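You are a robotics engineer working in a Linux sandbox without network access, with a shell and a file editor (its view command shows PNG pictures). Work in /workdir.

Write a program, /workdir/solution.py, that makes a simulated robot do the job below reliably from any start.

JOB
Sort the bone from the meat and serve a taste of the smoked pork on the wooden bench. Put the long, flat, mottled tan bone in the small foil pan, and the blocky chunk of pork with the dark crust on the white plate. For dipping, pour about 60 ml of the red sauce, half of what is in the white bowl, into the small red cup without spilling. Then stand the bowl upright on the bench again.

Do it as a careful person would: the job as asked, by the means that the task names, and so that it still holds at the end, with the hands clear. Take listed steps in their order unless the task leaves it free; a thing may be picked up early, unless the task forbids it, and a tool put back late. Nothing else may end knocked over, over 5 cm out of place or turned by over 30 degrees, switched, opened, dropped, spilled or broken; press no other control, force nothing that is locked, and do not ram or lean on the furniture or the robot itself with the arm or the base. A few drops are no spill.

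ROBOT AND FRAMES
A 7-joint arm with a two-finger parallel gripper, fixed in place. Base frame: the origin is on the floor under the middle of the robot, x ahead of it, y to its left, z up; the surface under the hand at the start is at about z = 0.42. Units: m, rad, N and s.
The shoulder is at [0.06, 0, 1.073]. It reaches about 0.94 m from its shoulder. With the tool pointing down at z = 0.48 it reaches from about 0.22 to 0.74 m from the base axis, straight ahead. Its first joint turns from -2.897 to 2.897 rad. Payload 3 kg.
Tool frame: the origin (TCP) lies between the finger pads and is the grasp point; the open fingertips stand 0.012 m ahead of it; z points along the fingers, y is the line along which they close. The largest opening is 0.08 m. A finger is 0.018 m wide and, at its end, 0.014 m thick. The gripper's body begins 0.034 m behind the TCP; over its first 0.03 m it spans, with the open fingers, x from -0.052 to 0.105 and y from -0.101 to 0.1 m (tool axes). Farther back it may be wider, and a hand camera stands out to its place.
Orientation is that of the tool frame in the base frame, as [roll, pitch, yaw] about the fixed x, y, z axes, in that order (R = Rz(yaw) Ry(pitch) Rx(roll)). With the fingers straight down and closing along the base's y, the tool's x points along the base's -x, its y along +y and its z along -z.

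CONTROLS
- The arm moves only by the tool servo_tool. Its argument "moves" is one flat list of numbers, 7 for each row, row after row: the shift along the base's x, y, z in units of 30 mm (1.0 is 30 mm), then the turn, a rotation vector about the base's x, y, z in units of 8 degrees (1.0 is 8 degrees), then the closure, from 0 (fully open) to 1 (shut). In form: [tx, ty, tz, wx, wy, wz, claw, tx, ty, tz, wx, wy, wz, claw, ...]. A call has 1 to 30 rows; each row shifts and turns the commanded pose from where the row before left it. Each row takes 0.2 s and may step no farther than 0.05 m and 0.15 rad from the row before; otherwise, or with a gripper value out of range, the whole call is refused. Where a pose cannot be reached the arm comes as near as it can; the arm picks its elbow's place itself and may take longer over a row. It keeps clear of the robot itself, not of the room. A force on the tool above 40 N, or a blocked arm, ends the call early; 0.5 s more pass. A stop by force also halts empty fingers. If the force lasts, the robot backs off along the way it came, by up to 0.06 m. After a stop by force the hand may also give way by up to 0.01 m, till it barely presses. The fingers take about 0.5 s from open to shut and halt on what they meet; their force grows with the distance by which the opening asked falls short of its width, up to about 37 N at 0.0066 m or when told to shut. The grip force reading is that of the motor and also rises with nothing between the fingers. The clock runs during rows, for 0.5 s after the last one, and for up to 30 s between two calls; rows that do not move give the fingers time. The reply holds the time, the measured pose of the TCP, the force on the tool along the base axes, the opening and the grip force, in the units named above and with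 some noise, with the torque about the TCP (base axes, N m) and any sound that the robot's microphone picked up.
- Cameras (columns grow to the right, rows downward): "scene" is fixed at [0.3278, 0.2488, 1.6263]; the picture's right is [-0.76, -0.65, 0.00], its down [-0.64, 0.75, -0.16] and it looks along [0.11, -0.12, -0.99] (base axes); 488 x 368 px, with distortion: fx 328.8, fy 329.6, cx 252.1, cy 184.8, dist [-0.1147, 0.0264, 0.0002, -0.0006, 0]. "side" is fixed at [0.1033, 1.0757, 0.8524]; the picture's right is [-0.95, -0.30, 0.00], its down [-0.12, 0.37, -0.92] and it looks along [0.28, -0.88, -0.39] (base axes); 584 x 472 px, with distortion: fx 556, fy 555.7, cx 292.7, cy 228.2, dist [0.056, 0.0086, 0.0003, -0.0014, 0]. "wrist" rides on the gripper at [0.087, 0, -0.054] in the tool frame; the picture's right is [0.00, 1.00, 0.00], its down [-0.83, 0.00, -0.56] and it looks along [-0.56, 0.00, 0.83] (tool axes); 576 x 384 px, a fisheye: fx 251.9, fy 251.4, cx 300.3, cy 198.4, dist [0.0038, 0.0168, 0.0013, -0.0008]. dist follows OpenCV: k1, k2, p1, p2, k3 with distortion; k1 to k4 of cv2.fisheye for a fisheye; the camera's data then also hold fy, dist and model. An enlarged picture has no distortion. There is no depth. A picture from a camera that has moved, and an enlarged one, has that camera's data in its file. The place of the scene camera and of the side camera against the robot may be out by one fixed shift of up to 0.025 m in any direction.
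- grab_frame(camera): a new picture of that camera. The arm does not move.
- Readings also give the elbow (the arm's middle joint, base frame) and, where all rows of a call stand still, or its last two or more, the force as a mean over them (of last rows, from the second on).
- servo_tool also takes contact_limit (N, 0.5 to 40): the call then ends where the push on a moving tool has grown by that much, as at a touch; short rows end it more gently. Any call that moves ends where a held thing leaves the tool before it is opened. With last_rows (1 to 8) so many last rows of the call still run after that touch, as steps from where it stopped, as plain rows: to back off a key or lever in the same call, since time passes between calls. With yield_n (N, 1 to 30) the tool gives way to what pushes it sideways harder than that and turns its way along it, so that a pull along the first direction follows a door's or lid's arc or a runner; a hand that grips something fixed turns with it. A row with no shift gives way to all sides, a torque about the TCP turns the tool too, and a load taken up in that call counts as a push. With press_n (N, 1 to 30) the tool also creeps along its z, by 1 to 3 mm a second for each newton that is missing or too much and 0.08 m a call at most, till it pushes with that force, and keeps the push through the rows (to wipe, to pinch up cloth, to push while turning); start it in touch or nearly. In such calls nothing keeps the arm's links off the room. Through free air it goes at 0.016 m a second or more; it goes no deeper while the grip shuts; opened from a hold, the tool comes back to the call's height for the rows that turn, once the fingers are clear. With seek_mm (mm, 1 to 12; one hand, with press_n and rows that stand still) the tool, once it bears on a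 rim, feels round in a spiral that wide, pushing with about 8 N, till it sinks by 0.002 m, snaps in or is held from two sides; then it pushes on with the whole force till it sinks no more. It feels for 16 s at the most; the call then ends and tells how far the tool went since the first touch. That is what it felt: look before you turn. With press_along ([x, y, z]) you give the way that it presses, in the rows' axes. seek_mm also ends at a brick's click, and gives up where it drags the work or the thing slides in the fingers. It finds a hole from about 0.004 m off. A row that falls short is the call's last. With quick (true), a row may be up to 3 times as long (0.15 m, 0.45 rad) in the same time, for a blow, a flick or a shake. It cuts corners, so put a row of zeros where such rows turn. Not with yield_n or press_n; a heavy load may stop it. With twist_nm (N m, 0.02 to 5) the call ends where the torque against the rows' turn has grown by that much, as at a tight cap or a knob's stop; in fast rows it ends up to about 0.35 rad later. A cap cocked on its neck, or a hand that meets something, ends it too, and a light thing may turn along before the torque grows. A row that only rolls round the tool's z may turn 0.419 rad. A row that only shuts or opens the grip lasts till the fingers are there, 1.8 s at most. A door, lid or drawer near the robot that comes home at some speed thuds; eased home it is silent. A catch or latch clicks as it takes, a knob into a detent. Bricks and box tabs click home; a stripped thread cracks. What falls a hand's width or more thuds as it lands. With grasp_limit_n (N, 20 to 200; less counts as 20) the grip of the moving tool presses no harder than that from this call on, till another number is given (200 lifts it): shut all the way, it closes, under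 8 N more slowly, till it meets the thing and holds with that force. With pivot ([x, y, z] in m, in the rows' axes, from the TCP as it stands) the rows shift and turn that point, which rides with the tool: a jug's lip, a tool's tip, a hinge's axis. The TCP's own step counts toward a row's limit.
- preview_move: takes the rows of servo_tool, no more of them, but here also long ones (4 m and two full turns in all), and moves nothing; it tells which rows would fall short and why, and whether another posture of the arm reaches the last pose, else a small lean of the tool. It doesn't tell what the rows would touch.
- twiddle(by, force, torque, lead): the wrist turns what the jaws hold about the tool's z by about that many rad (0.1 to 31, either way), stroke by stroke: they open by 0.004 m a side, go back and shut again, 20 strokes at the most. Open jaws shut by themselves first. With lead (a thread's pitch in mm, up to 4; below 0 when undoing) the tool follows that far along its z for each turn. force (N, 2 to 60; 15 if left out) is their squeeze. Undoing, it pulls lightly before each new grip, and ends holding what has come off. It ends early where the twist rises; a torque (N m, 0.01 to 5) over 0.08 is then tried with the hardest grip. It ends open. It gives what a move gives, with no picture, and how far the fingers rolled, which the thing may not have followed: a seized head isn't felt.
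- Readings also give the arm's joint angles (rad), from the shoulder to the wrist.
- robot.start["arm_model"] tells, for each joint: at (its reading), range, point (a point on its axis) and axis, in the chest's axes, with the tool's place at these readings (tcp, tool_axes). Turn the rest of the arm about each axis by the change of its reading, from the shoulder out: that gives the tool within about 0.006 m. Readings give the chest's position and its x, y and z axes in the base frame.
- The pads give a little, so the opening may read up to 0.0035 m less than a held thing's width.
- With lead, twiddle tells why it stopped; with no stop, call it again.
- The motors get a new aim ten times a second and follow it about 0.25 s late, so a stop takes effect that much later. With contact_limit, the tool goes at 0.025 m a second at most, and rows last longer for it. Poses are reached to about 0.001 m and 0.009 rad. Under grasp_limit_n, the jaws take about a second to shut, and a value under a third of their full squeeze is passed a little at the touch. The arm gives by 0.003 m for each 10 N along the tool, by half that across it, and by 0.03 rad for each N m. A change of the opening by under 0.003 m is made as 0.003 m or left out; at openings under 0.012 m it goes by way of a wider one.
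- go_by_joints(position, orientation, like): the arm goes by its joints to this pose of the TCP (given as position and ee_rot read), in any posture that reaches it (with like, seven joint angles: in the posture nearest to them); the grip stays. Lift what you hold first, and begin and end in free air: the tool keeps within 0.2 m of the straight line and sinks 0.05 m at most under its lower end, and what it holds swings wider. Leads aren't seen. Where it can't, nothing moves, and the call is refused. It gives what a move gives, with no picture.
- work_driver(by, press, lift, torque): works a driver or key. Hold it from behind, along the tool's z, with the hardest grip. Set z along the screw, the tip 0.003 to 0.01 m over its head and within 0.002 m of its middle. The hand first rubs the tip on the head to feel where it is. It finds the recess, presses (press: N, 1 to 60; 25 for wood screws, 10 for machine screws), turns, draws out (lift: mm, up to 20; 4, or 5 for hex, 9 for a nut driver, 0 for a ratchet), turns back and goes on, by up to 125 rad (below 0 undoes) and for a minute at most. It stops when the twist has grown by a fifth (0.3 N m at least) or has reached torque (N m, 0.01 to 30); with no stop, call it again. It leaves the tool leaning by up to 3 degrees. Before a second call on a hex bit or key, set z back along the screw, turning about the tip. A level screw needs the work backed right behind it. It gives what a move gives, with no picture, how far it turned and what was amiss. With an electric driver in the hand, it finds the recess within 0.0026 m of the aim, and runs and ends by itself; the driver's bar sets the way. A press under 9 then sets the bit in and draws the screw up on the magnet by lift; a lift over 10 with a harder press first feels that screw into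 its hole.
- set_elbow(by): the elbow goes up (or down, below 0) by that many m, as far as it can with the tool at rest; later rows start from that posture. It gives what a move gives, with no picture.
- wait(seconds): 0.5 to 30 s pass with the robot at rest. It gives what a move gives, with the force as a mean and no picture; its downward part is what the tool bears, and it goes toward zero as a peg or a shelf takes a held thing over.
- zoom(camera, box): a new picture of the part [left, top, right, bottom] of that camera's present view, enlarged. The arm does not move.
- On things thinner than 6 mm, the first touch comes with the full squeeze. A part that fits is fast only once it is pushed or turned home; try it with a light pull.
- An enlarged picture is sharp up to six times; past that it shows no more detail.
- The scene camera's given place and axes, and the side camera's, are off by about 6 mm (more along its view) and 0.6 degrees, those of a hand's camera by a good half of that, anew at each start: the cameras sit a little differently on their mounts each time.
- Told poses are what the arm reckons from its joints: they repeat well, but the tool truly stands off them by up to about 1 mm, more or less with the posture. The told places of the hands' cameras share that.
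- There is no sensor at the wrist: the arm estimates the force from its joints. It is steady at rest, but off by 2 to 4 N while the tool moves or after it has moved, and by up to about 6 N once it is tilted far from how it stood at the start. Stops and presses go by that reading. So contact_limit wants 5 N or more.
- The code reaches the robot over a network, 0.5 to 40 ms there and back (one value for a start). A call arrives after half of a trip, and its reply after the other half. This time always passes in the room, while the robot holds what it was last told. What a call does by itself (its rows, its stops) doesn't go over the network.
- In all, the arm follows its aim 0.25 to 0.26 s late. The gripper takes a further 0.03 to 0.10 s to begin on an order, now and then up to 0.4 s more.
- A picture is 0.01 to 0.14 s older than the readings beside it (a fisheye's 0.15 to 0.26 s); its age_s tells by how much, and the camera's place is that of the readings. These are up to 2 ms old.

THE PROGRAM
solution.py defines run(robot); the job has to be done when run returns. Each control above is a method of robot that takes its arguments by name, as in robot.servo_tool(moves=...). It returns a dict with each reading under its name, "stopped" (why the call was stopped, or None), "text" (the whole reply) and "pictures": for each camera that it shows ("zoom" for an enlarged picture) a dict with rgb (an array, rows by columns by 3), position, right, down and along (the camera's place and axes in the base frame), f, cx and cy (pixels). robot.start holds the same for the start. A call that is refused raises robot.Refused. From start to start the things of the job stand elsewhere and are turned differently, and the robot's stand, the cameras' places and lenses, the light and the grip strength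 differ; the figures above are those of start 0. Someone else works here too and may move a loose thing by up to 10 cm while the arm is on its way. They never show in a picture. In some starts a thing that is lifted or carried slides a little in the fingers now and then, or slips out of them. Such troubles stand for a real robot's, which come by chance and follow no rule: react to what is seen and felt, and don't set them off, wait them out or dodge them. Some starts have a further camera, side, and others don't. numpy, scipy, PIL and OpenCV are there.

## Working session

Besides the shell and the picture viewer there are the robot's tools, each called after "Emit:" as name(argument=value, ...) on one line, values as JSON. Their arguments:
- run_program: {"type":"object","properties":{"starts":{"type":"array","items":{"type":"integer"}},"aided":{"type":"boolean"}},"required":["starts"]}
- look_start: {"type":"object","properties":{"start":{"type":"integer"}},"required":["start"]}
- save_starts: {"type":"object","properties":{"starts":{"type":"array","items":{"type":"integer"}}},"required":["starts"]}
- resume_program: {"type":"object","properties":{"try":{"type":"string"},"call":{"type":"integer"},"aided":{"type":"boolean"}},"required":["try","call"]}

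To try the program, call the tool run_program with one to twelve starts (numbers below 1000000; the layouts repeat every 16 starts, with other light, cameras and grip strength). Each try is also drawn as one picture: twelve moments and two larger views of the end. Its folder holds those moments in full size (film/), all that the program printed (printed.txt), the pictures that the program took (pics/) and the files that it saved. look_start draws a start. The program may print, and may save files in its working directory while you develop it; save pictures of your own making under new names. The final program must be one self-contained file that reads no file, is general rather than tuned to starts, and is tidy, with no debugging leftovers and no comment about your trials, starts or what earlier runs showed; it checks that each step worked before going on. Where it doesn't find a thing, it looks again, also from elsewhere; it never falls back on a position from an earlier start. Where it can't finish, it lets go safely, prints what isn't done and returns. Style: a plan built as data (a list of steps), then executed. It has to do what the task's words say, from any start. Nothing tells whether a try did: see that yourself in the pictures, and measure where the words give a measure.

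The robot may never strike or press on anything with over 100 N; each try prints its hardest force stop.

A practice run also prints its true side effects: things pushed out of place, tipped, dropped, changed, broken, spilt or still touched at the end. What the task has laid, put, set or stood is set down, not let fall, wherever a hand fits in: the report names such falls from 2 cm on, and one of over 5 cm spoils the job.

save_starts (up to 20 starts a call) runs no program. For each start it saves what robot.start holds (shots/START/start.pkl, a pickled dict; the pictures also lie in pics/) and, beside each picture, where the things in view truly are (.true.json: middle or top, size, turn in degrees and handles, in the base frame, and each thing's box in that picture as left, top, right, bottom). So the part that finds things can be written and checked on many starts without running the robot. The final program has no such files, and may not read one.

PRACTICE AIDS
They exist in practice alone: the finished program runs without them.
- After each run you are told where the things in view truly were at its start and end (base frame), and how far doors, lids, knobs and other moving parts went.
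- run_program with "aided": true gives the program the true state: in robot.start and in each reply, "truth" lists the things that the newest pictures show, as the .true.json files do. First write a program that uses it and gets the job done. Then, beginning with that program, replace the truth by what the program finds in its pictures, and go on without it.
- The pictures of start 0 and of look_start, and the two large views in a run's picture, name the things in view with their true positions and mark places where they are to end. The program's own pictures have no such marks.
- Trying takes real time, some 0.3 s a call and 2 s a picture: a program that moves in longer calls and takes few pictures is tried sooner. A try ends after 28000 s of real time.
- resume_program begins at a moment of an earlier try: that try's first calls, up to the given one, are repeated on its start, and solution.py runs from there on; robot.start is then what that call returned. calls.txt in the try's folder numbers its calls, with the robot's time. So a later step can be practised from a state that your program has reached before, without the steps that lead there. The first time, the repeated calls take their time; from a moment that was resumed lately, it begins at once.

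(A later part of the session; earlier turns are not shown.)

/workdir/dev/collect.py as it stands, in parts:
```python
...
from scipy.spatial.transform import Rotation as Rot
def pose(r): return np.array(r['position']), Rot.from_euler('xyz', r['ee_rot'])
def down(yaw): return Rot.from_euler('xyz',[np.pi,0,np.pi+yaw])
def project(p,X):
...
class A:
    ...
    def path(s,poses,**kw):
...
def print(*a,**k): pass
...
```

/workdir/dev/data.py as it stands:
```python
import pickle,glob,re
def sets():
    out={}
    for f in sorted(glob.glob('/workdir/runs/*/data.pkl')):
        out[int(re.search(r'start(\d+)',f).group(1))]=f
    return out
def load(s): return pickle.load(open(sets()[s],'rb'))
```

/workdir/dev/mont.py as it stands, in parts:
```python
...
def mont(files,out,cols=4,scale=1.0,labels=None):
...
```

View /workdir/view/a.png

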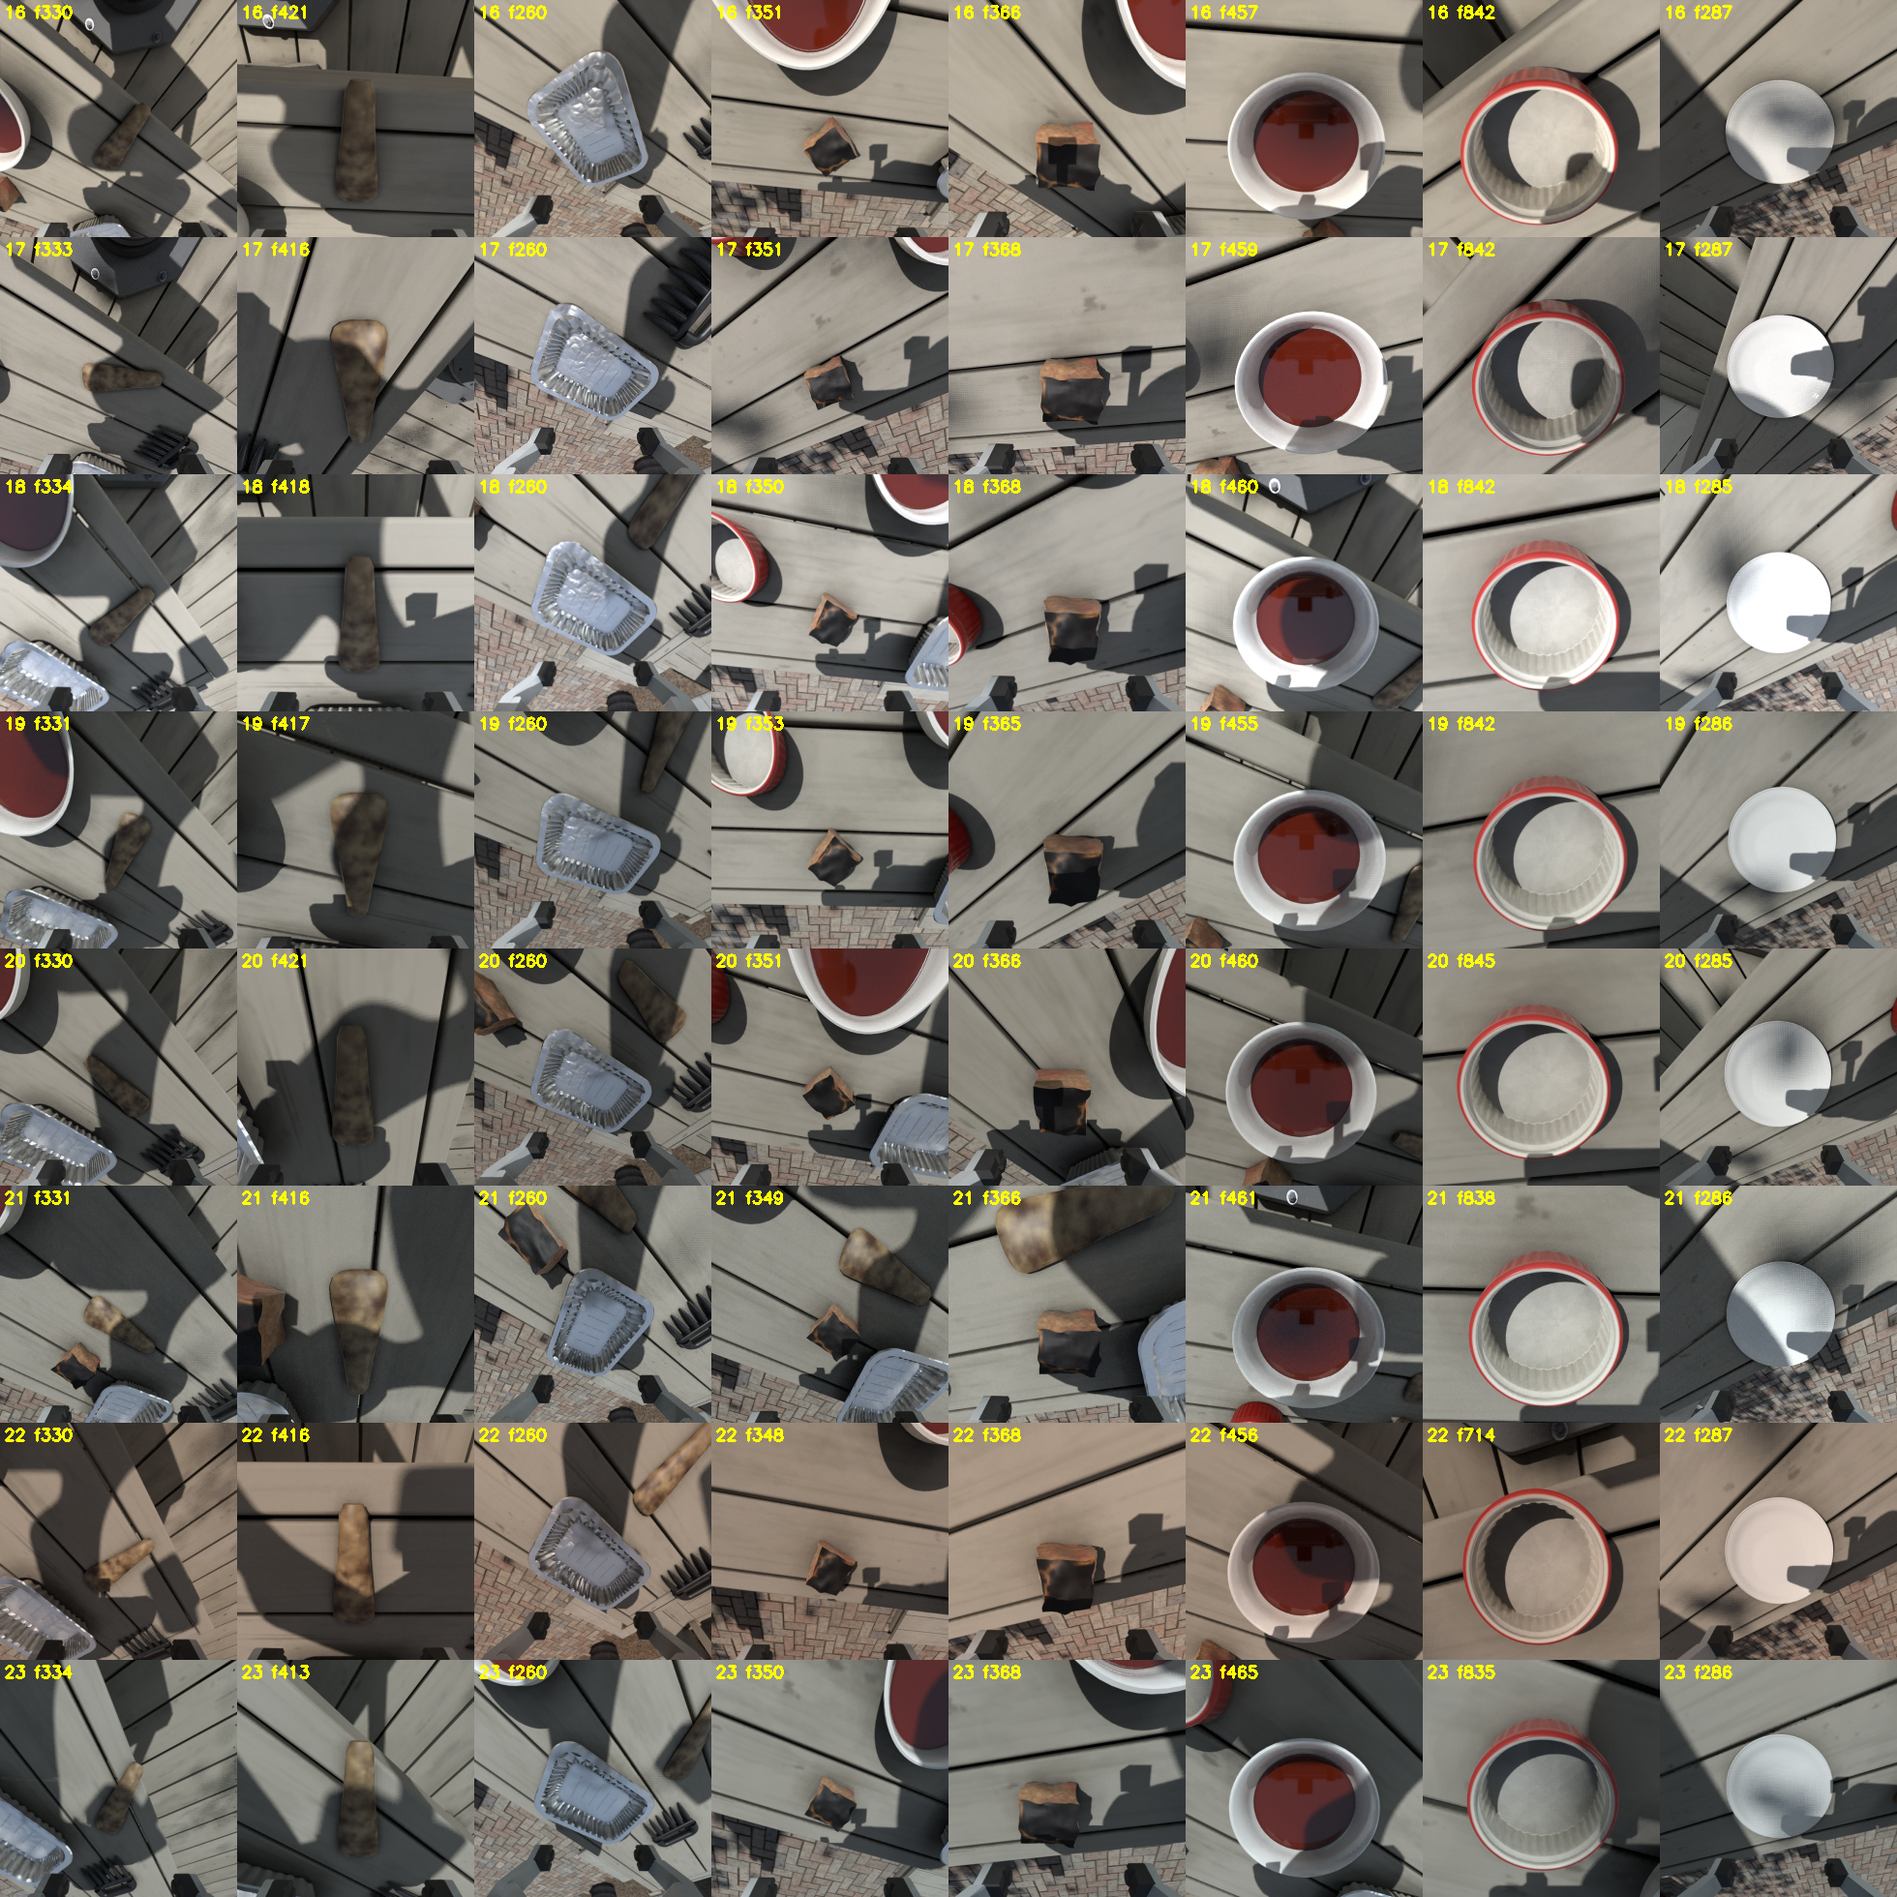

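Emit:
run_program(starts=[24,25,26,27,28,29,30,31], aided=true)

```text
start 24: the program ran to its end; ended at 25 s after 24 calls; force stops 0; side effects: none; picture: runs/006_start24/film.png
truly, at the start (base frame, m): shoulder bone middle [0.41, 0.389, 0.426], turned -4.0 degrees; small foil water pan middle [0.63, 0.372, 0.445], turned -90.0 degrees; piece of pork middle [0.629, 0.144, 0.447], turned -42.0 degrees; side plate middle [0.432, -0.29, 0.43], turned -70.0 degrees; sauce bowl middle [0.444, 0.236, 0.451], turned -84.0 degrees; ramekin middle [0.398, 0.021, 0.443], turned -42.0 degrees; right deck bench top [0.54, -0.1, 0.42], turned -90.0 degrees
truly, at the end (base frame, m): shoulder bone middle [0.41, 0.389, 0.426], turned -4.0 degrees; small foil water pan middle [0.63, 0.372, 0.445], turned -90.0 degrees; piece of pork middle [0.629, 0.144, 0.447], turned -42.0 degrees; side plate middle [0.432, -0.29, 0.43], turned -70.0 degrees; sauce bowl middle [0.444, 0.236, 0.451], turned -84.0 degrees; ramekin middle [0.398, 0.021, 0.443], turned -42.0 degrees; right deck bench top [0.54, -0.1, 0.42], turned -90.0 degrees

start 25: the program ran to its end; ended at 22 s after 24 calls; force stops 0; side effects: none; picture: runs/006_start25/film.png
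truly, at the start (base frame, m): shoulder bone middle [0.355, 0.303, 0.426], turned 13.0 degrees; small foil water pan middle [0.58, 0.368, 0.445], turned -90.0 degrees; piece of pork middle [0.623, 0.056, 0.447], turned 49.0 degrees; side plate middle [0.384, -0.342, 0.43], turned 31.0 degrees; sauce bowl middle [0.417, 0.145, 0.451], turned 72.0 degrees; ramekin middle [0.486, -0.051, 0.443], turned -125.0 degrees; right deck bench top [0.49, -0.15, 0.42], turned -90.0 degrees
truly, at the end (base frame, m): shoulder bone middle [0.355, 0.303, 0.426], turned 13.0 degrees; small foil water pan middle [0.58, 0.368, 0.445], turned -90.0 degrees; piece of pork middle [0.623, 0.056, 0.447], turned 49.0 degrees; side plate middle [0.384, -0.342, 0.43], turned 31.0 degrees; sauce bowl middle [0.417, 0.145, 0.451], turned 72.0 degrees; ramekin middle [0.486, -0.051, 0.443], turned -125.0 degrees; right deck bench top [0.49, -0.15, 0.42], turned -90.0 degrees

start 26: the program ran to its end; ended at 22 s after 24 calls; force stops 0; side effects: none; picture: runs/006_start26/film.png
truly, at the start (base frame, m): shoulder bone middle [0.568, 0.03, 0.426], turned -45.0 degrees; small foil water pan middle [0.709, -0.111, 0.445], turned -135.0 degrees; piece of pork middle [0.58, -0.211, 0.447], turned 138.0 degrees; side plate middle [0.194, -0.436, 0.43], turned -115.0 degrees; sauce bowl middle [0.429, -0.089, 0.451], turned 39.0 degrees; ramekin middle [0.33, -0.267, 0.443], turned 93.0 degrees; right deck bench top [0.24, -0.453, 0.42], turned -135.0 degrees
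truly, at the end (base frame, m): shoulder bone middle [0.568, 0.03, 0.426], turned -45.0 degrees; small foil water pan middle [0.709, -0.111, 0.445], turned -135.0 degrees; piece of pork middle [0.58, -0.211, 0.447], turned 138.0 degrees; side plate middle [0.194, -0.436, 0.43], turned -115.0 degrees; sauce bowl middle [0.429, -0.089, 0.451], turned 39.0 degrees; ramekin middle [0.33, -0.267, 0.443], turned 93.0 degrees; right deck bench top [0.24, -0.453, 0.42], turned -135.0 degrees

start 27: the program ran to its end; ended at 21 s after 24 calls; force stops 0; side effects: none; picture: runs/006_start27/film.png
truly, at the start (base frame, m): shoulder bone middle [0.336, 0.272, 0.426], turned -175.0 degrees; small foil water pan middle [0.619, 0.328, 0.445], turned 179.0 degrees; piece of pork middle [0.591, 0.147, 0.447], turned -129.0 degrees; side plate middle [0.591, -0.333, 0.43], turned -60.0 degrees; sauce bowl middle [0.447, 0.062, 0.451], turned 97.0 degrees; ramekin middle [0.337, -0.269, 0.443], turned -17.0 degrees; right deck bench top [0.49, 0.05, 0.42], turned -90.0 degrees
truly, at the end (base frame, m): shoulder bone middle [0.336, 0.272, 0.426], turned -175.0 degrees; small foil water pan middle [0.619, 0.328, 0.445], turned 179.0 degrees; piece of pork middle [0.591, 0.147, 0.447], turned -129.0 degrees; side plate middle [0.591, -0.333, 0.43], turned -60.0 degrees; sauce bowl middle [0.447, 0.062, 0.451], turned 97.0 degrees; ramekin middle [0.337, -0.269, 0.443], turned -17.0 degrees; right deck bench top [0.49, 0.05, 0.42], turned -90.0 degrees

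start 28: the program ran to its end; ended at 21 s after 24 calls; force stops 0; side effects: none; picture: runs/006_start28/film.png
truly, at the start (base frame, m): shoulder bone middle [0.393, 0.121, 0.426], turned 123.0 degrees; small foil water pan middle [0.59, 0.118, 0.445], turned -7.0 degrees; piece of pork middle [0.629, -0.08, 0.447], turned -79.0 degrees; side plate middle [0.44, -0.484, 0.43], turned 76.0 degrees; sauce bowl middle [0.466, -0.149, 0.451], turned -177.0 degrees; ramekin middle [0.402, -0.294, 0.443], turned -79.0 degrees; right deck bench top [0.54, -0.15, 0.42], turned -90.0 degrees
truly, at the end (base frame, m): shoulder bone middle [0.393, 0.121, 0.426], turned 123.0 degrees; small foil water pan middle [0.59, 0.118, 0.445], turned -7.0 degrees; piece of pork middle [0.629, -0.08, 0.447], turned -79.0 degrees; side plate middle [0.44, -0.484, 0.43], turned 76.0 degrees; sauce bowl middle [0.466, -0.149, 0.451], turned -177.0 degrees; ramekin middle [0.402, -0.294, 0.443], turned -79.0 degrees; right deck bench top [0.54, -0.15, 0.42], turned -90.0 degrees

start 29: the program ran to its end; ended at 23 s after 24 calls; force stops 0; side effects: none; picture: runs/006_start29/film.png
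truly, at the start (base frame, m): shoulder bone middle [0.453, 0.403, 0.426], turned -99.0 degrees; small foil water pan middle [0.614, 0.324, 0.445], turned -85.0 degrees; piece of pork middle [0.696, -0.115, 0.447], turned 82.0 degrees; side plate middle [0.43, -0.244, 0.43], turned -90.0 degrees; sauce bowl middle [0.415, 0.122, 0.451], turned -176.0 degrees; ramekin middle [0.583, 0.027, 0.443], turned -11.0 degrees; right deck bench top [0.54, 0.1, 0.42], turned -90.0 degrees; meat claw middle [0.5, 0.556, 0.431], turned -90.0 degrees
truly, at the end (base frame, m): shoulder bone middle [0.453, 0.403, 0.426], turned -99.0 degrees; small foil water pan middle [0.614, 0.324, 0.445], turned -85.0 degrees; piece of pork middle [0.696, -0.115, 0.447], turned 82.0 degrees; side plate middle [0.43, -0.244, 0.43], turned -90.0 degrees; sauce bowl middle [0.415, 0.122, 0.451], turned -176.0 degrees; ramekin middle [0.583, 0.027, 0.443], turned -11.0 degrees; right deck bench top [0.54, 0.1, 0.42], turned -90.0 degrees

start 30: the program ran to its end; ended at 24 s after 24 calls; force stops 0; side effects: none; picture: runs/006_start30/film.png
truly, at the start (base frame, m): shoulder bone middle [0.38, 0.436, 0.426], turned 0.0 degrees; small foil water pan middle [0.623, 0.351, 0.445], turned -92.0 degrees; piece of pork middle [0.566, 0.142, 0.447], turned -117.0 degrees; side plate middle [0.539, -0.22, 0.43], turned -27.0 degrees; sauce bowl middle [0.359, 0.177, 0.451], turned -73.0 degrees; ramekin middle [0.58, 0.038, 0.443], turned 179.0 degrees; right deck bench top [0.49, -0.15, 0.42], turned -90.0 degrees
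truly, at the end (base frame, m): shoulder bone middle [0.38, 0.436, 0.426], turned 0.0 degrees; small foil water pan middle [0.623, 0.351, 0.445], turned -92.0 degrees; piece of pork middle [0.566, 0.142, 0.447], turned -117.0 degrees; side plate middle [0.539, -0.22, 0.43], turned -27.0 degrees; sauce bowl middle [0.359, 0.177, 0.451], turned -73.0 degrees; ramekin middle [0.58, 0.038, 0.443], turned 179.0 degrees; right deck bench top [0.49, -0.15, 0.42], turned -90.0 degrees

start 31: the program ran to its end; ended at 26 s after 24 calls; force stops 0; side effects: none; picture: runs/006_start31/film.png
truly, at the start (base frame, m): shoulder bone middle [0.357, 0.25, 0.426], turned 148.0 degrees; small foil water pan middle [0.633, 0.303, 0.445], turned -82.0 degrees; piece of pork middle [0.641, 0.053, 0.447], turned 149.0 degrees; side plate middle [0.523, -0.462, 0.43], turned 32.0 degrees; sauce bowl middle [0.394, 0.049, 0.451], turned -180.0 degrees; ramekin middle [0.433, -0.197, 0.443], turned -30.0 degrees; right deck bench top [0.49, -0.15, 0.42], turned -90.0 degrees
truly, at the end (base frame, m): shoulder bone middle [0.357, 0.25, 0.426], turned 148.0 degrees; small foil water pan middle [0.633, 0.303, 0.445], turned -82.0 degrees; piece of pork middle [0.641, 0.053, 0.447], turned 149.0 degrees; side plate middle [0.523, -0.462, 0.43], turned 32.0 degrees; sauce bowl middle [0.394, 0.049, 0.451], turned -180.0 degrees; ramekin middle [0.433, -0.197, 0.443], turned -30.0 degrees; right deck bench top [0.49, -0.15, 0.42], turned -90.0 degrees
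```

```bash
cd /workdir; python3 - <<'E'
import sys;sys.path.insert(0,'dev')
import data,cv2,numpy as np; from mont import mont; from cam import project
o=[];l=[]
def ortho(p,z):
    X,Y=np.meshgrid(np.arange(.85,.05,-.003),np.arange(.7,-.7,-.003),indexing='ij')
    uv=project(p,np.stack([X,Y,np.full_like(X,z)],-1)).astype(np.float32)
    return cv2.remap(p['rgb'],uv[...,0],uv[...,1],cv2.INTER_LINEAR)
for s in (20,22,23,25,26,29,31):
    D=data.load(s)
    ims=[ortho(D[k][1],.43) for k in (2,3)]
    for im in ims:
        o.append(im[:,:,::-1]); l.append(str(s))
    for im in ims:
        L=np.log(cv2.GaussianBlur(im.astype(np.float32),(0,0),1)+6)
        a=L[...,0]-L[...,1]; b=L[...,1]-L[...,2]; m=im.sum(2)>60
        a-=np.median(a[m]); b-=np.median(b[m])
        v=np.stack([128-b*400-a*200,128+b*400-a*200,128+a*400+b*200],-1)
        o.append(np.clip(v,0,255).astype(np.uint8)); l.append('')
mont(o,'view/a.png',4,1,l)
E
```

```text
(no output)
```

View /workdir/view/a.png

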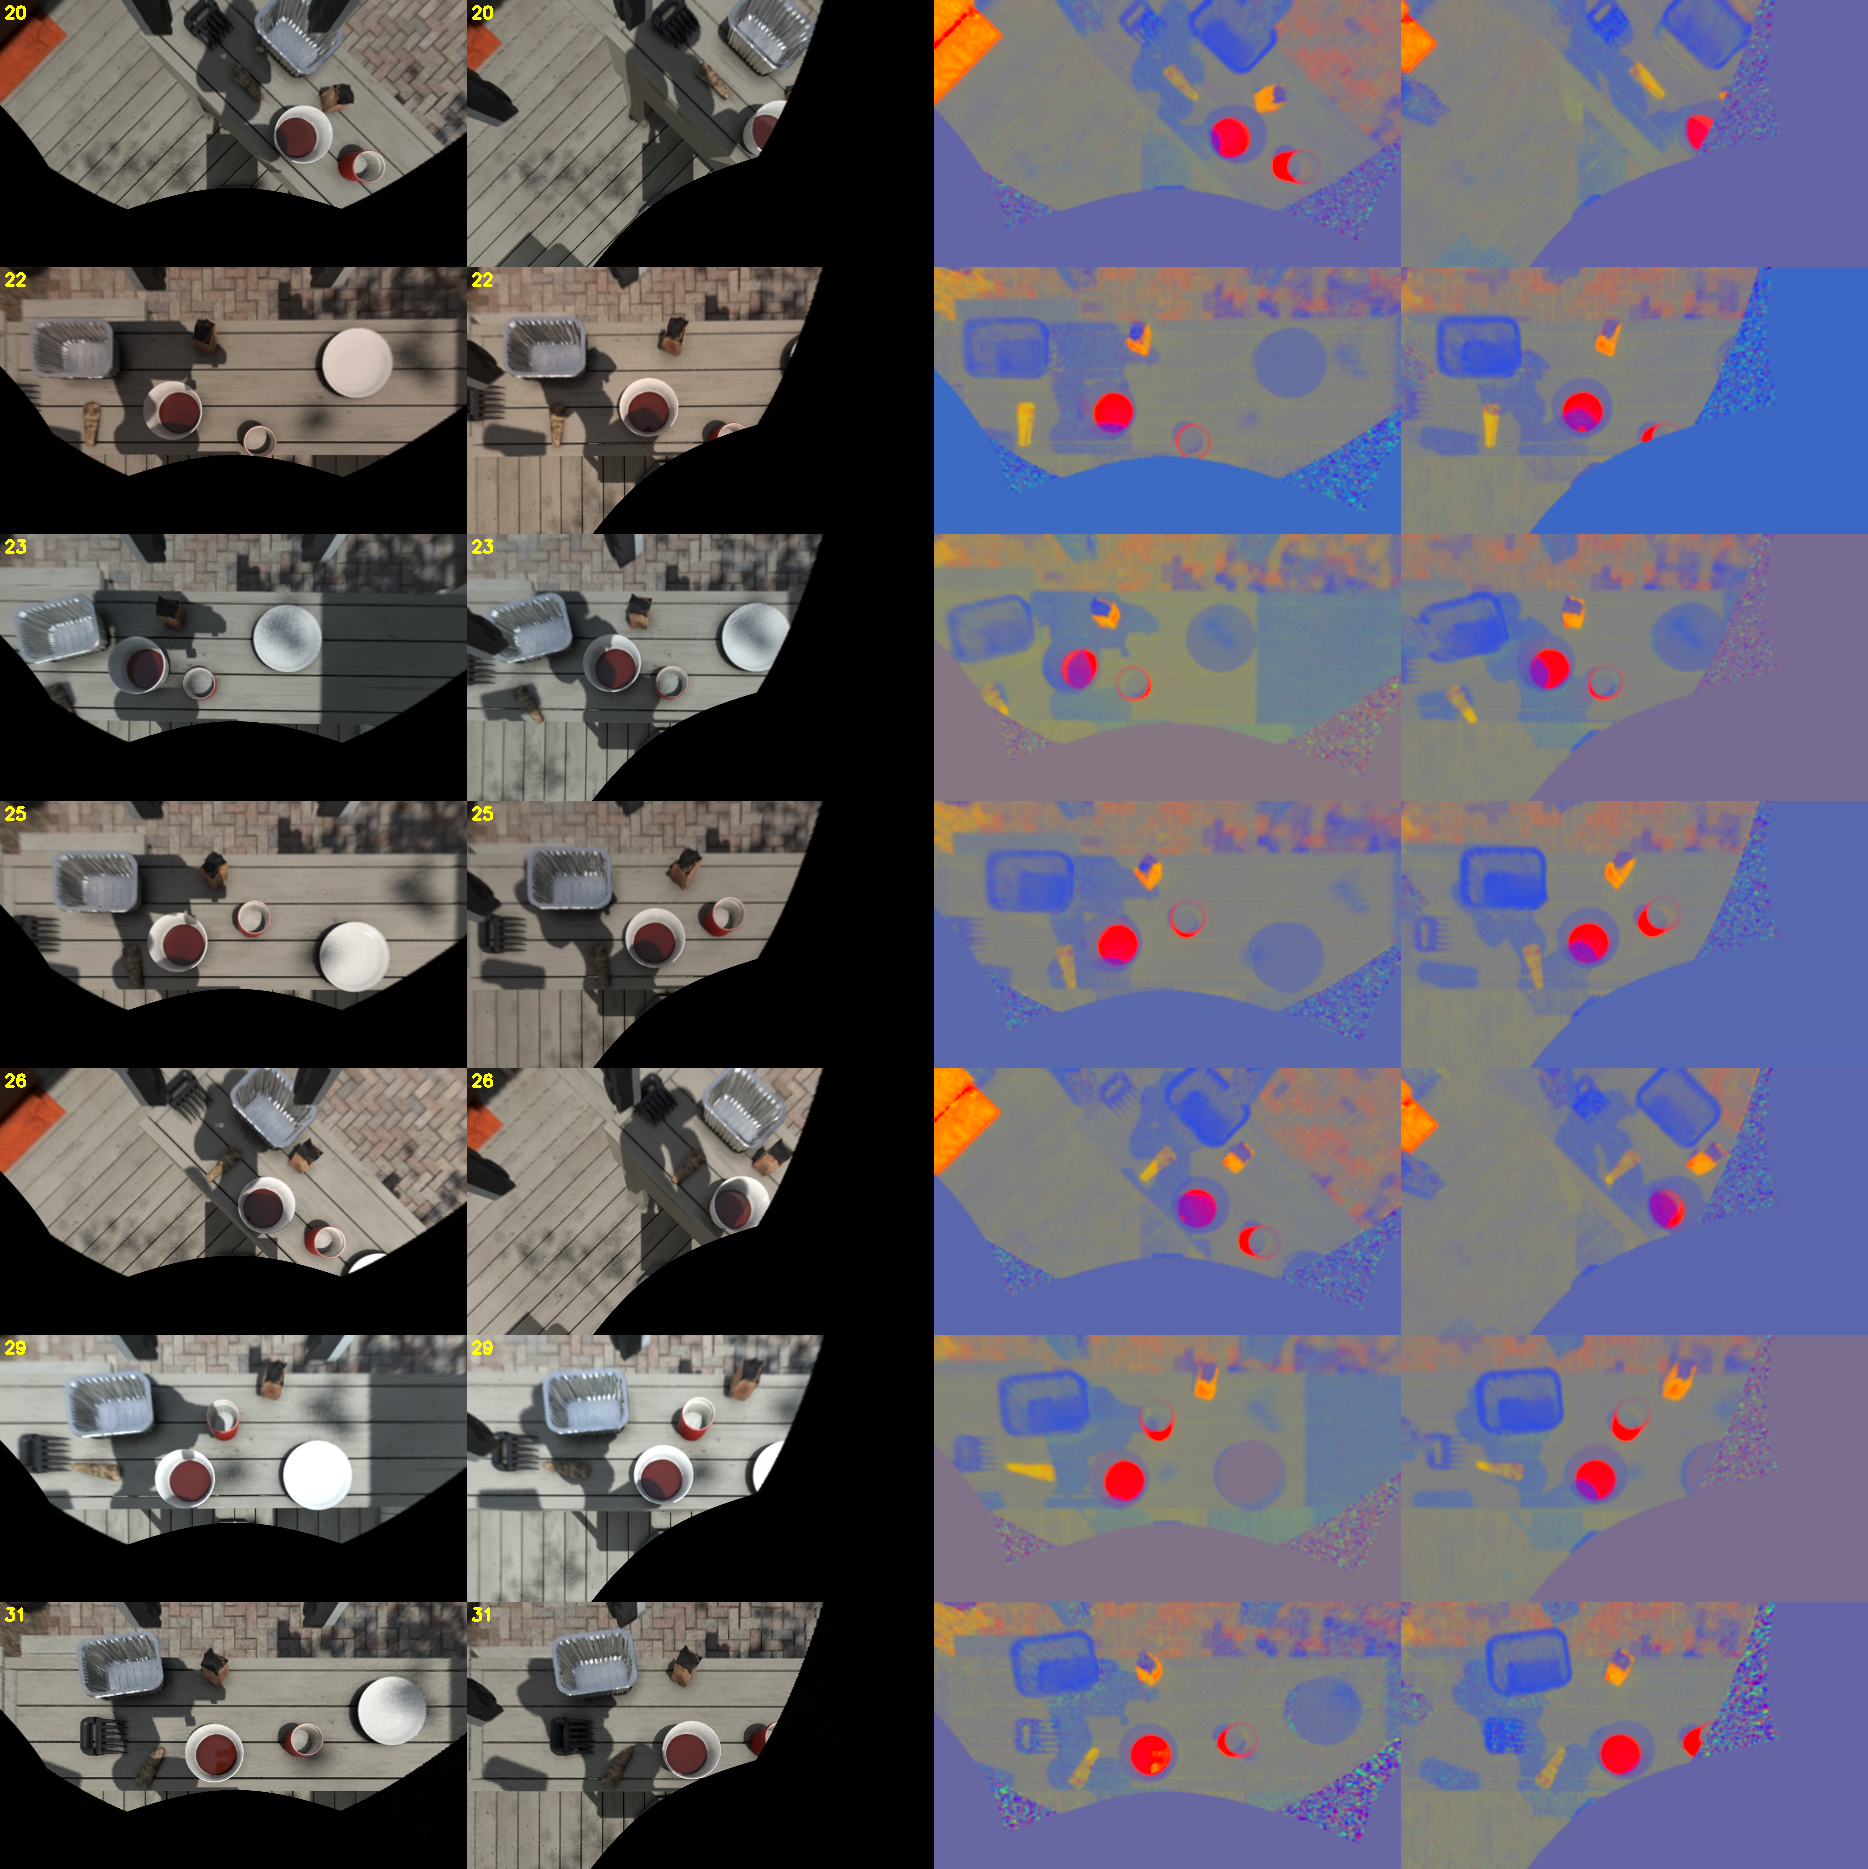

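```bash
cd /workdir; python3 - <<'E'
import sys;sys.path.insert(0,'dev')
import data,cv2,numpy as np; from cam import project
import matplotlib
E
python3 - <<'E'
import sys;sys.path.insert(0,'dev')
import data,cv2,numpy as np; from cam import project
np.set_printoptions(precision=2,suppress=True,linewidth=200)
rng=np.random.default_rng(0)
S={}
for s in range(16,32):
    D=data.load(s); meds=[]
    def F(p):
        L=np.log(cv2.GaussianBlur(p['rgb'].astype(np.float32),(0,0),1)+6); return np.stack([L[...,0]-L[...,1],L[...,1]-L[...,2],L.mean(2)],-1)
    for tag,p,T,_ in D[1:]:
        f=F(p); m=p['rgb'].sum(2)>90; m[int(.66*len(m)):]=False; meds.append(np.r_[np.median(f[m][:,:2],0),np.percentile(f[m][:,2],70)])
    meds=np.array(meds); bal=np.median(meds[:3],0)
    print(s,bal,'a',meds[3:,0]-bal[0],'l',meds[3:,2]-bal[2])
    for tag,p,T,_ in D[4:]:
        n=tag.replace(' low',''); f=F(p)-bal; c=np.array(T[n]['centre']); y=np.radians(T[n]['yaw']); e=np.array([np.cos(y),np.sin(y),0]); g=np.array([-e[1],e[0],0]); z=np.array([0,0,1.])
        U=rng.uniform(-1,1,(300,3))
        def add(k,X):
            uv=np.round(project(p,X)).astype(int); ok=(uv>=0).all(1)&(uv[:,0]<f.shape[1])&(uv[:,1]<f.shape[0]); S.setdefault(k,[]).append(f[uv[ok,1],uv[ok,0]])
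        t=U[:,0]*np.pi; ring=np.stack([np.cos(t),np.sin(t),0*t],-1)
        if 'bone' in n:
            add('bone',c+U[:,:1]*.055*e+U[:,1:2]*.008*g+.005*z); add('bench',c+U[:,:1]*.03*e+np.sign(U[:,1:2])*(.04+.01*U[:,2:])*g)
        if 'pork' in n:
            add('crust',c+U[:,:1]*.018*e+U[:,1:2]*.018*g+.024*z)
            if 'low' in tag:
                d=max([e,-e,g,-g],key=lambda v:v@(p['position']-c)); add('meat',c+d*.026+U[:,:1]*.018*np.cross(d,z)+U[:,1:2]*.012*z-.005*z)
        if 'bowl' in n: add('sauce',c+U*[.035,.035,0]-.006*z); add('bowlwall',c+ring*.068+.018*z)
        if 'ram' in n:
            d=p['position']-c; d[2]=0; d/=np.linalg.norm(d); add('cupred',c+d*.044+U[:,:1]*.01*np.cross(d,z)+U[:,1:2]*.008*z+.008*z); add('cupin',c+ring*.03+.02*z)
        if 'plate' in n: add('plate',c+U*[.06,.06,0])
        if 'pan' in n: add('panfloor',c+U[:,:1]*.05*e+U[:,1:2]*.025*g-.024*z); add('panrim',c+U[:,:1]*.08*e+np.sign(U[:,1:2])*.075*g+.025*z)
for k,v in S.items():
    v=np.concatenate(v); print(k.ljust(9),*[f"{n} {np.percentile(x,[2,10,50,90,98])}" for n,x in zip('abl',v.T)])
v=np.concatenate(S['bench']); print(np.polyfit(v[:,2],v[:,:2],1))
D=data.load(23); print([(t,T['piece of pork']['centre']) for t,p,T,_ in D])
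E
```

```text
16 [0.05 0.08 5.1 ] a [ 0.   -0.01 -0.    0.    0.    0.    0.    0.  ] l [-0.05 -0.65  0.05  0.02  0.05  0.06  0.02  0.  ]
17 [0.04 0.06 5.07] a [ 0.    0.   -0.    0.    0.    0.    0.   -0.02] l [ 0.05  0.04  0.1   0.05  0.11  0.14 -0.01  0.07]
18 [0.02 0.04 5.23] a [ 0.   -0.03  0.    0.    0.01 -0.01  0.01 -0.  ] l [-0.08 -0.67  0.02  0.01 -0.07 -0.09  0.02  0.07]
19 [0.01 0.06 4.98] a [ 0.   -0.03 -0.    0.    0.    0.    0.01 -0.  ] l [-0.08 -0.63  0.01  0.13  0.06  0.1   0.03  0.07]
20 [0.03 0.08 4.9 ] a [-0.   -0.   -0.    0.    0.   -0.    0.   -0.01] l [ 0.06  0.1  -0.01  0.08  0.04 -0.02  0.08  0.11]
21 [0.   0.05 4.98] a [-0.03  0.01  0.    0.    0.01  0.    0.01 -0.02] l [-0.04 -0.01  0.03  0.01  0.04  0.02  0.06  0.11]
22 [0.11 0.11 4.9 ] a [ 0.    0.   -0.    0.    0.   -0.    0.01 -0.  ] l [-0.03  0.01  0.1   0.04  0.15  0.03 -0.07  0.09]
23 [-0.02  0.03  5.  ] a [ 0.01  0.01  0.01  0.01  0.01 -0.02  0.01  0.01] l [-0.02 -0.    0.04  0.01 -0.03 -0.74 -0.06  0.02]
24 [0.03 0.07 5.12] a [ 0.   -0.01  0.    0.    0.01 -0.02  0.01 -0.  ] l [-0.29 -0.38  0.05  0.08  0.   -0.33  0.04  0.05]
25 [0.05 0.08 5.04] a [-0.   -0.01 -0.    0.    0.    0.    0.01 -0.  ] l [-0.24 -0.81 -0.01 -0.02 -0.02  0.05 -0.05  0.06]
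26 [0.05 0.08 5.05] a [-0.   -0.02 -0.01 -0.   -0.   -0.01  0.   -0.01] l [-0.08 -0.33  0.1   0.05  0.06 -0.02  0.11  0.09]
27 [0.02 0.09 4.98] a [-0.   -0.02 -0.    0.    0.    0.    0.    0.  ] l [-0.06 -0.6  -0.01  0.1   0.06  0.    0.02  0.14]
28 [0.02 0.05 4.96] a [ 0.   -0.04 -0.    0.    0.    0.    0.   -0.02] l [-0.   -0.71  0.    0.13  0.16  0.17  0.05  0.06]
29 [-0.01  0.03  5.2 ] a [ 0.   -0.04  0.    0.    0.01 -0.    0.01 -0.  ] l [-0.03 -0.7   0.05  0.11  0.06 -0.18 -0.01  0.06]
30 [0.03 0.06 5.04] a [-0.   -0.01 -0.    0.01  0.01 -0.01  0.01 -0.  ] l [-0.08 -0.01  0.08  0.    0.12 -0.19  0.04 -0.  ]
31 [0.02 0.08 4.97] a [-0.01 -0.04 -0.01  0.    0.    0.    0.   -0.  ] l [-0.21 -0.69  0.08  0.12 -0.02  0.07 -0.02  0.07]
bone      a [0.05 0.06 0.07 0.14 0.16] b [0.01 0.04 0.08 0.19 0.2 ] l [-1.28 -1.14 -0.93 -0.19 -0.05]
bench     a [-0.06 -0.05 -0.03  0.01  0.01] b [-0.07 -0.06 -0.04  0.01  0.02] l [-1.72 -0.92 -0.75  0.06  0.11]
panfloor  a [-0.12 -0.11 -0.1  -0.07 -0.05] b [-0.19 -0.18 -0.17 -0.13 -0.1 ] l [-0.23 -0.12 -0.01  0.06  0.14]
panrim    a [-0.11 -0.11 -0.08 -0.    0.04] b [-0.18 -0.17 -0.15 -0.02  0.02] l [-0.72 -0.36 -0.04  0.07  0.16]
crust     a [-0.09 -0.04  0.    0.12  0.26] b [-0.18 -0.13 -0.07  0.03  0.23] l [-2.02 -1.81 -1.21 -0.78 -0.04]
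meat      a [0.02 0.17 0.23 0.29 0.38] b [0.03 0.09 0.16 0.2  0.22] l [-0.8  -0.6  -0.33 -0.13 -0.05]
sauce     a [0.1  0.15 0.61 0.68 1.07] b [-0.2  -0.18 -0.06  0.    0.51] l [-1.93 -1.2  -0.9  -0.73 -0.7 ]
bowlwall  a [-0.05 -0.04 -0.01  0.03  0.08] b [-0.11 -0.09 -0.06 -0.04 -0.03] l [-0.63 -0.49 -0.13  0.39  0.48]
cupred    a [0.04 0.23 0.44 0.99 1.05] b [-0.02 -0.    0.02  0.04  0.04] l [-0.81 -0.64 -0.41 -0.28 -0.08]
cupin     a [-0.06 -0.04 -0.    0.01  0.03] b [-0.12 -0.08  0.    0.03  0.05] l [-1.1  -0.93  0.03  0.24  0.31]
plate     a [-0.08 -0.07 -0.03 -0.02  0.01] b [-0.12 -0.11 -0.06 -0.04 -0.03] l [-0.34 -0.24  0.37  0.48  0.52]
[[ 0.04  0.04]
 [-0.   -0.  ]]
[('scene', [0.606, 0.186, 0.447]), ('survey', [0.606, 0.186, 0.447]), ('survey', [0.606, 0.186, 0.447]), ('survey', [0.606, 0.186, 0.447]), ('shoulder bone', [0.606, 0.186, 0.447]), ('shoulder bone low', [0.606, 0.186, 0.447]), ('small foil water pan', [0.606, 0.186, 0.447]), ('piece of pork', [0.606, 0.186, 0.447]), ('piece of pork low', [0.604, 0.126, 0.447]), ('sauce bowl', [0.603, 0.107, 0.447]), ('ramekin', [0.603, 0.107, 0.447]), ('side plate', [0.603, 0.107, 0.447])]Traceback (most recent call last):
  File "<stdin>", line 3, in <module>
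ModuleNotFoundError: No module named 'matplotlib'
```

```bash
cd /workdir; python3 - <<'E'
import sys;sys.path.insert(0,'dev')
import data,cv2,numpy as np; from cam import project; from mont import mont
A={}
for s in range(16,32):
    for tag,p,T,_ in data.load(s)[4:]:
        n=tag.replace(' low',''); c=np.array(T[n]['centre']); y=np.radians(T[n]['yaw'])
        if s==23 and 'low' in tag: continue
        z={'shoulder bone':.43,'small foil water pan':.47,'piece of pork':.471,'sauce bowl':.481,'ramekin':.466,'side plate':.44}[n]
        half=.12 if n in('small foil water pan','side plate') else .08
        g=(np.arange(480)-240)*half/240; V,U=np.meshgrid(-g,g,indexing='ij')
        X=np.stack([c[0]+U*np.cos(y)-V*np.sin(y),c[1]+U*np.sin(y)+V*np.cos(y),np.full_like(U,z)],-1)
        uv=project(p,X).astype(np.float32); A.setdefault((tag,half),[]).append(cv2.remap(p['rgb'],uv[...,0],uv[...,1],cv2.INTER_LINEAR))
o=[]
for (t,half),v in A.items():
    im=np.clip(np.mean(v,0)[:,:,::-1]*1.3,0,255).astype(np.uint8)
    for k in np.arange(-half,half-1e-6,.02):
        i=int(round(k/half*240+240)); im[i,::4]=(255,255,0); im[::4,i]=(255,255,0)
    o.append(im)
mont(o,'view/a.png',4,1,[k[0] for k in A])
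E
```

```text
(no output)
```

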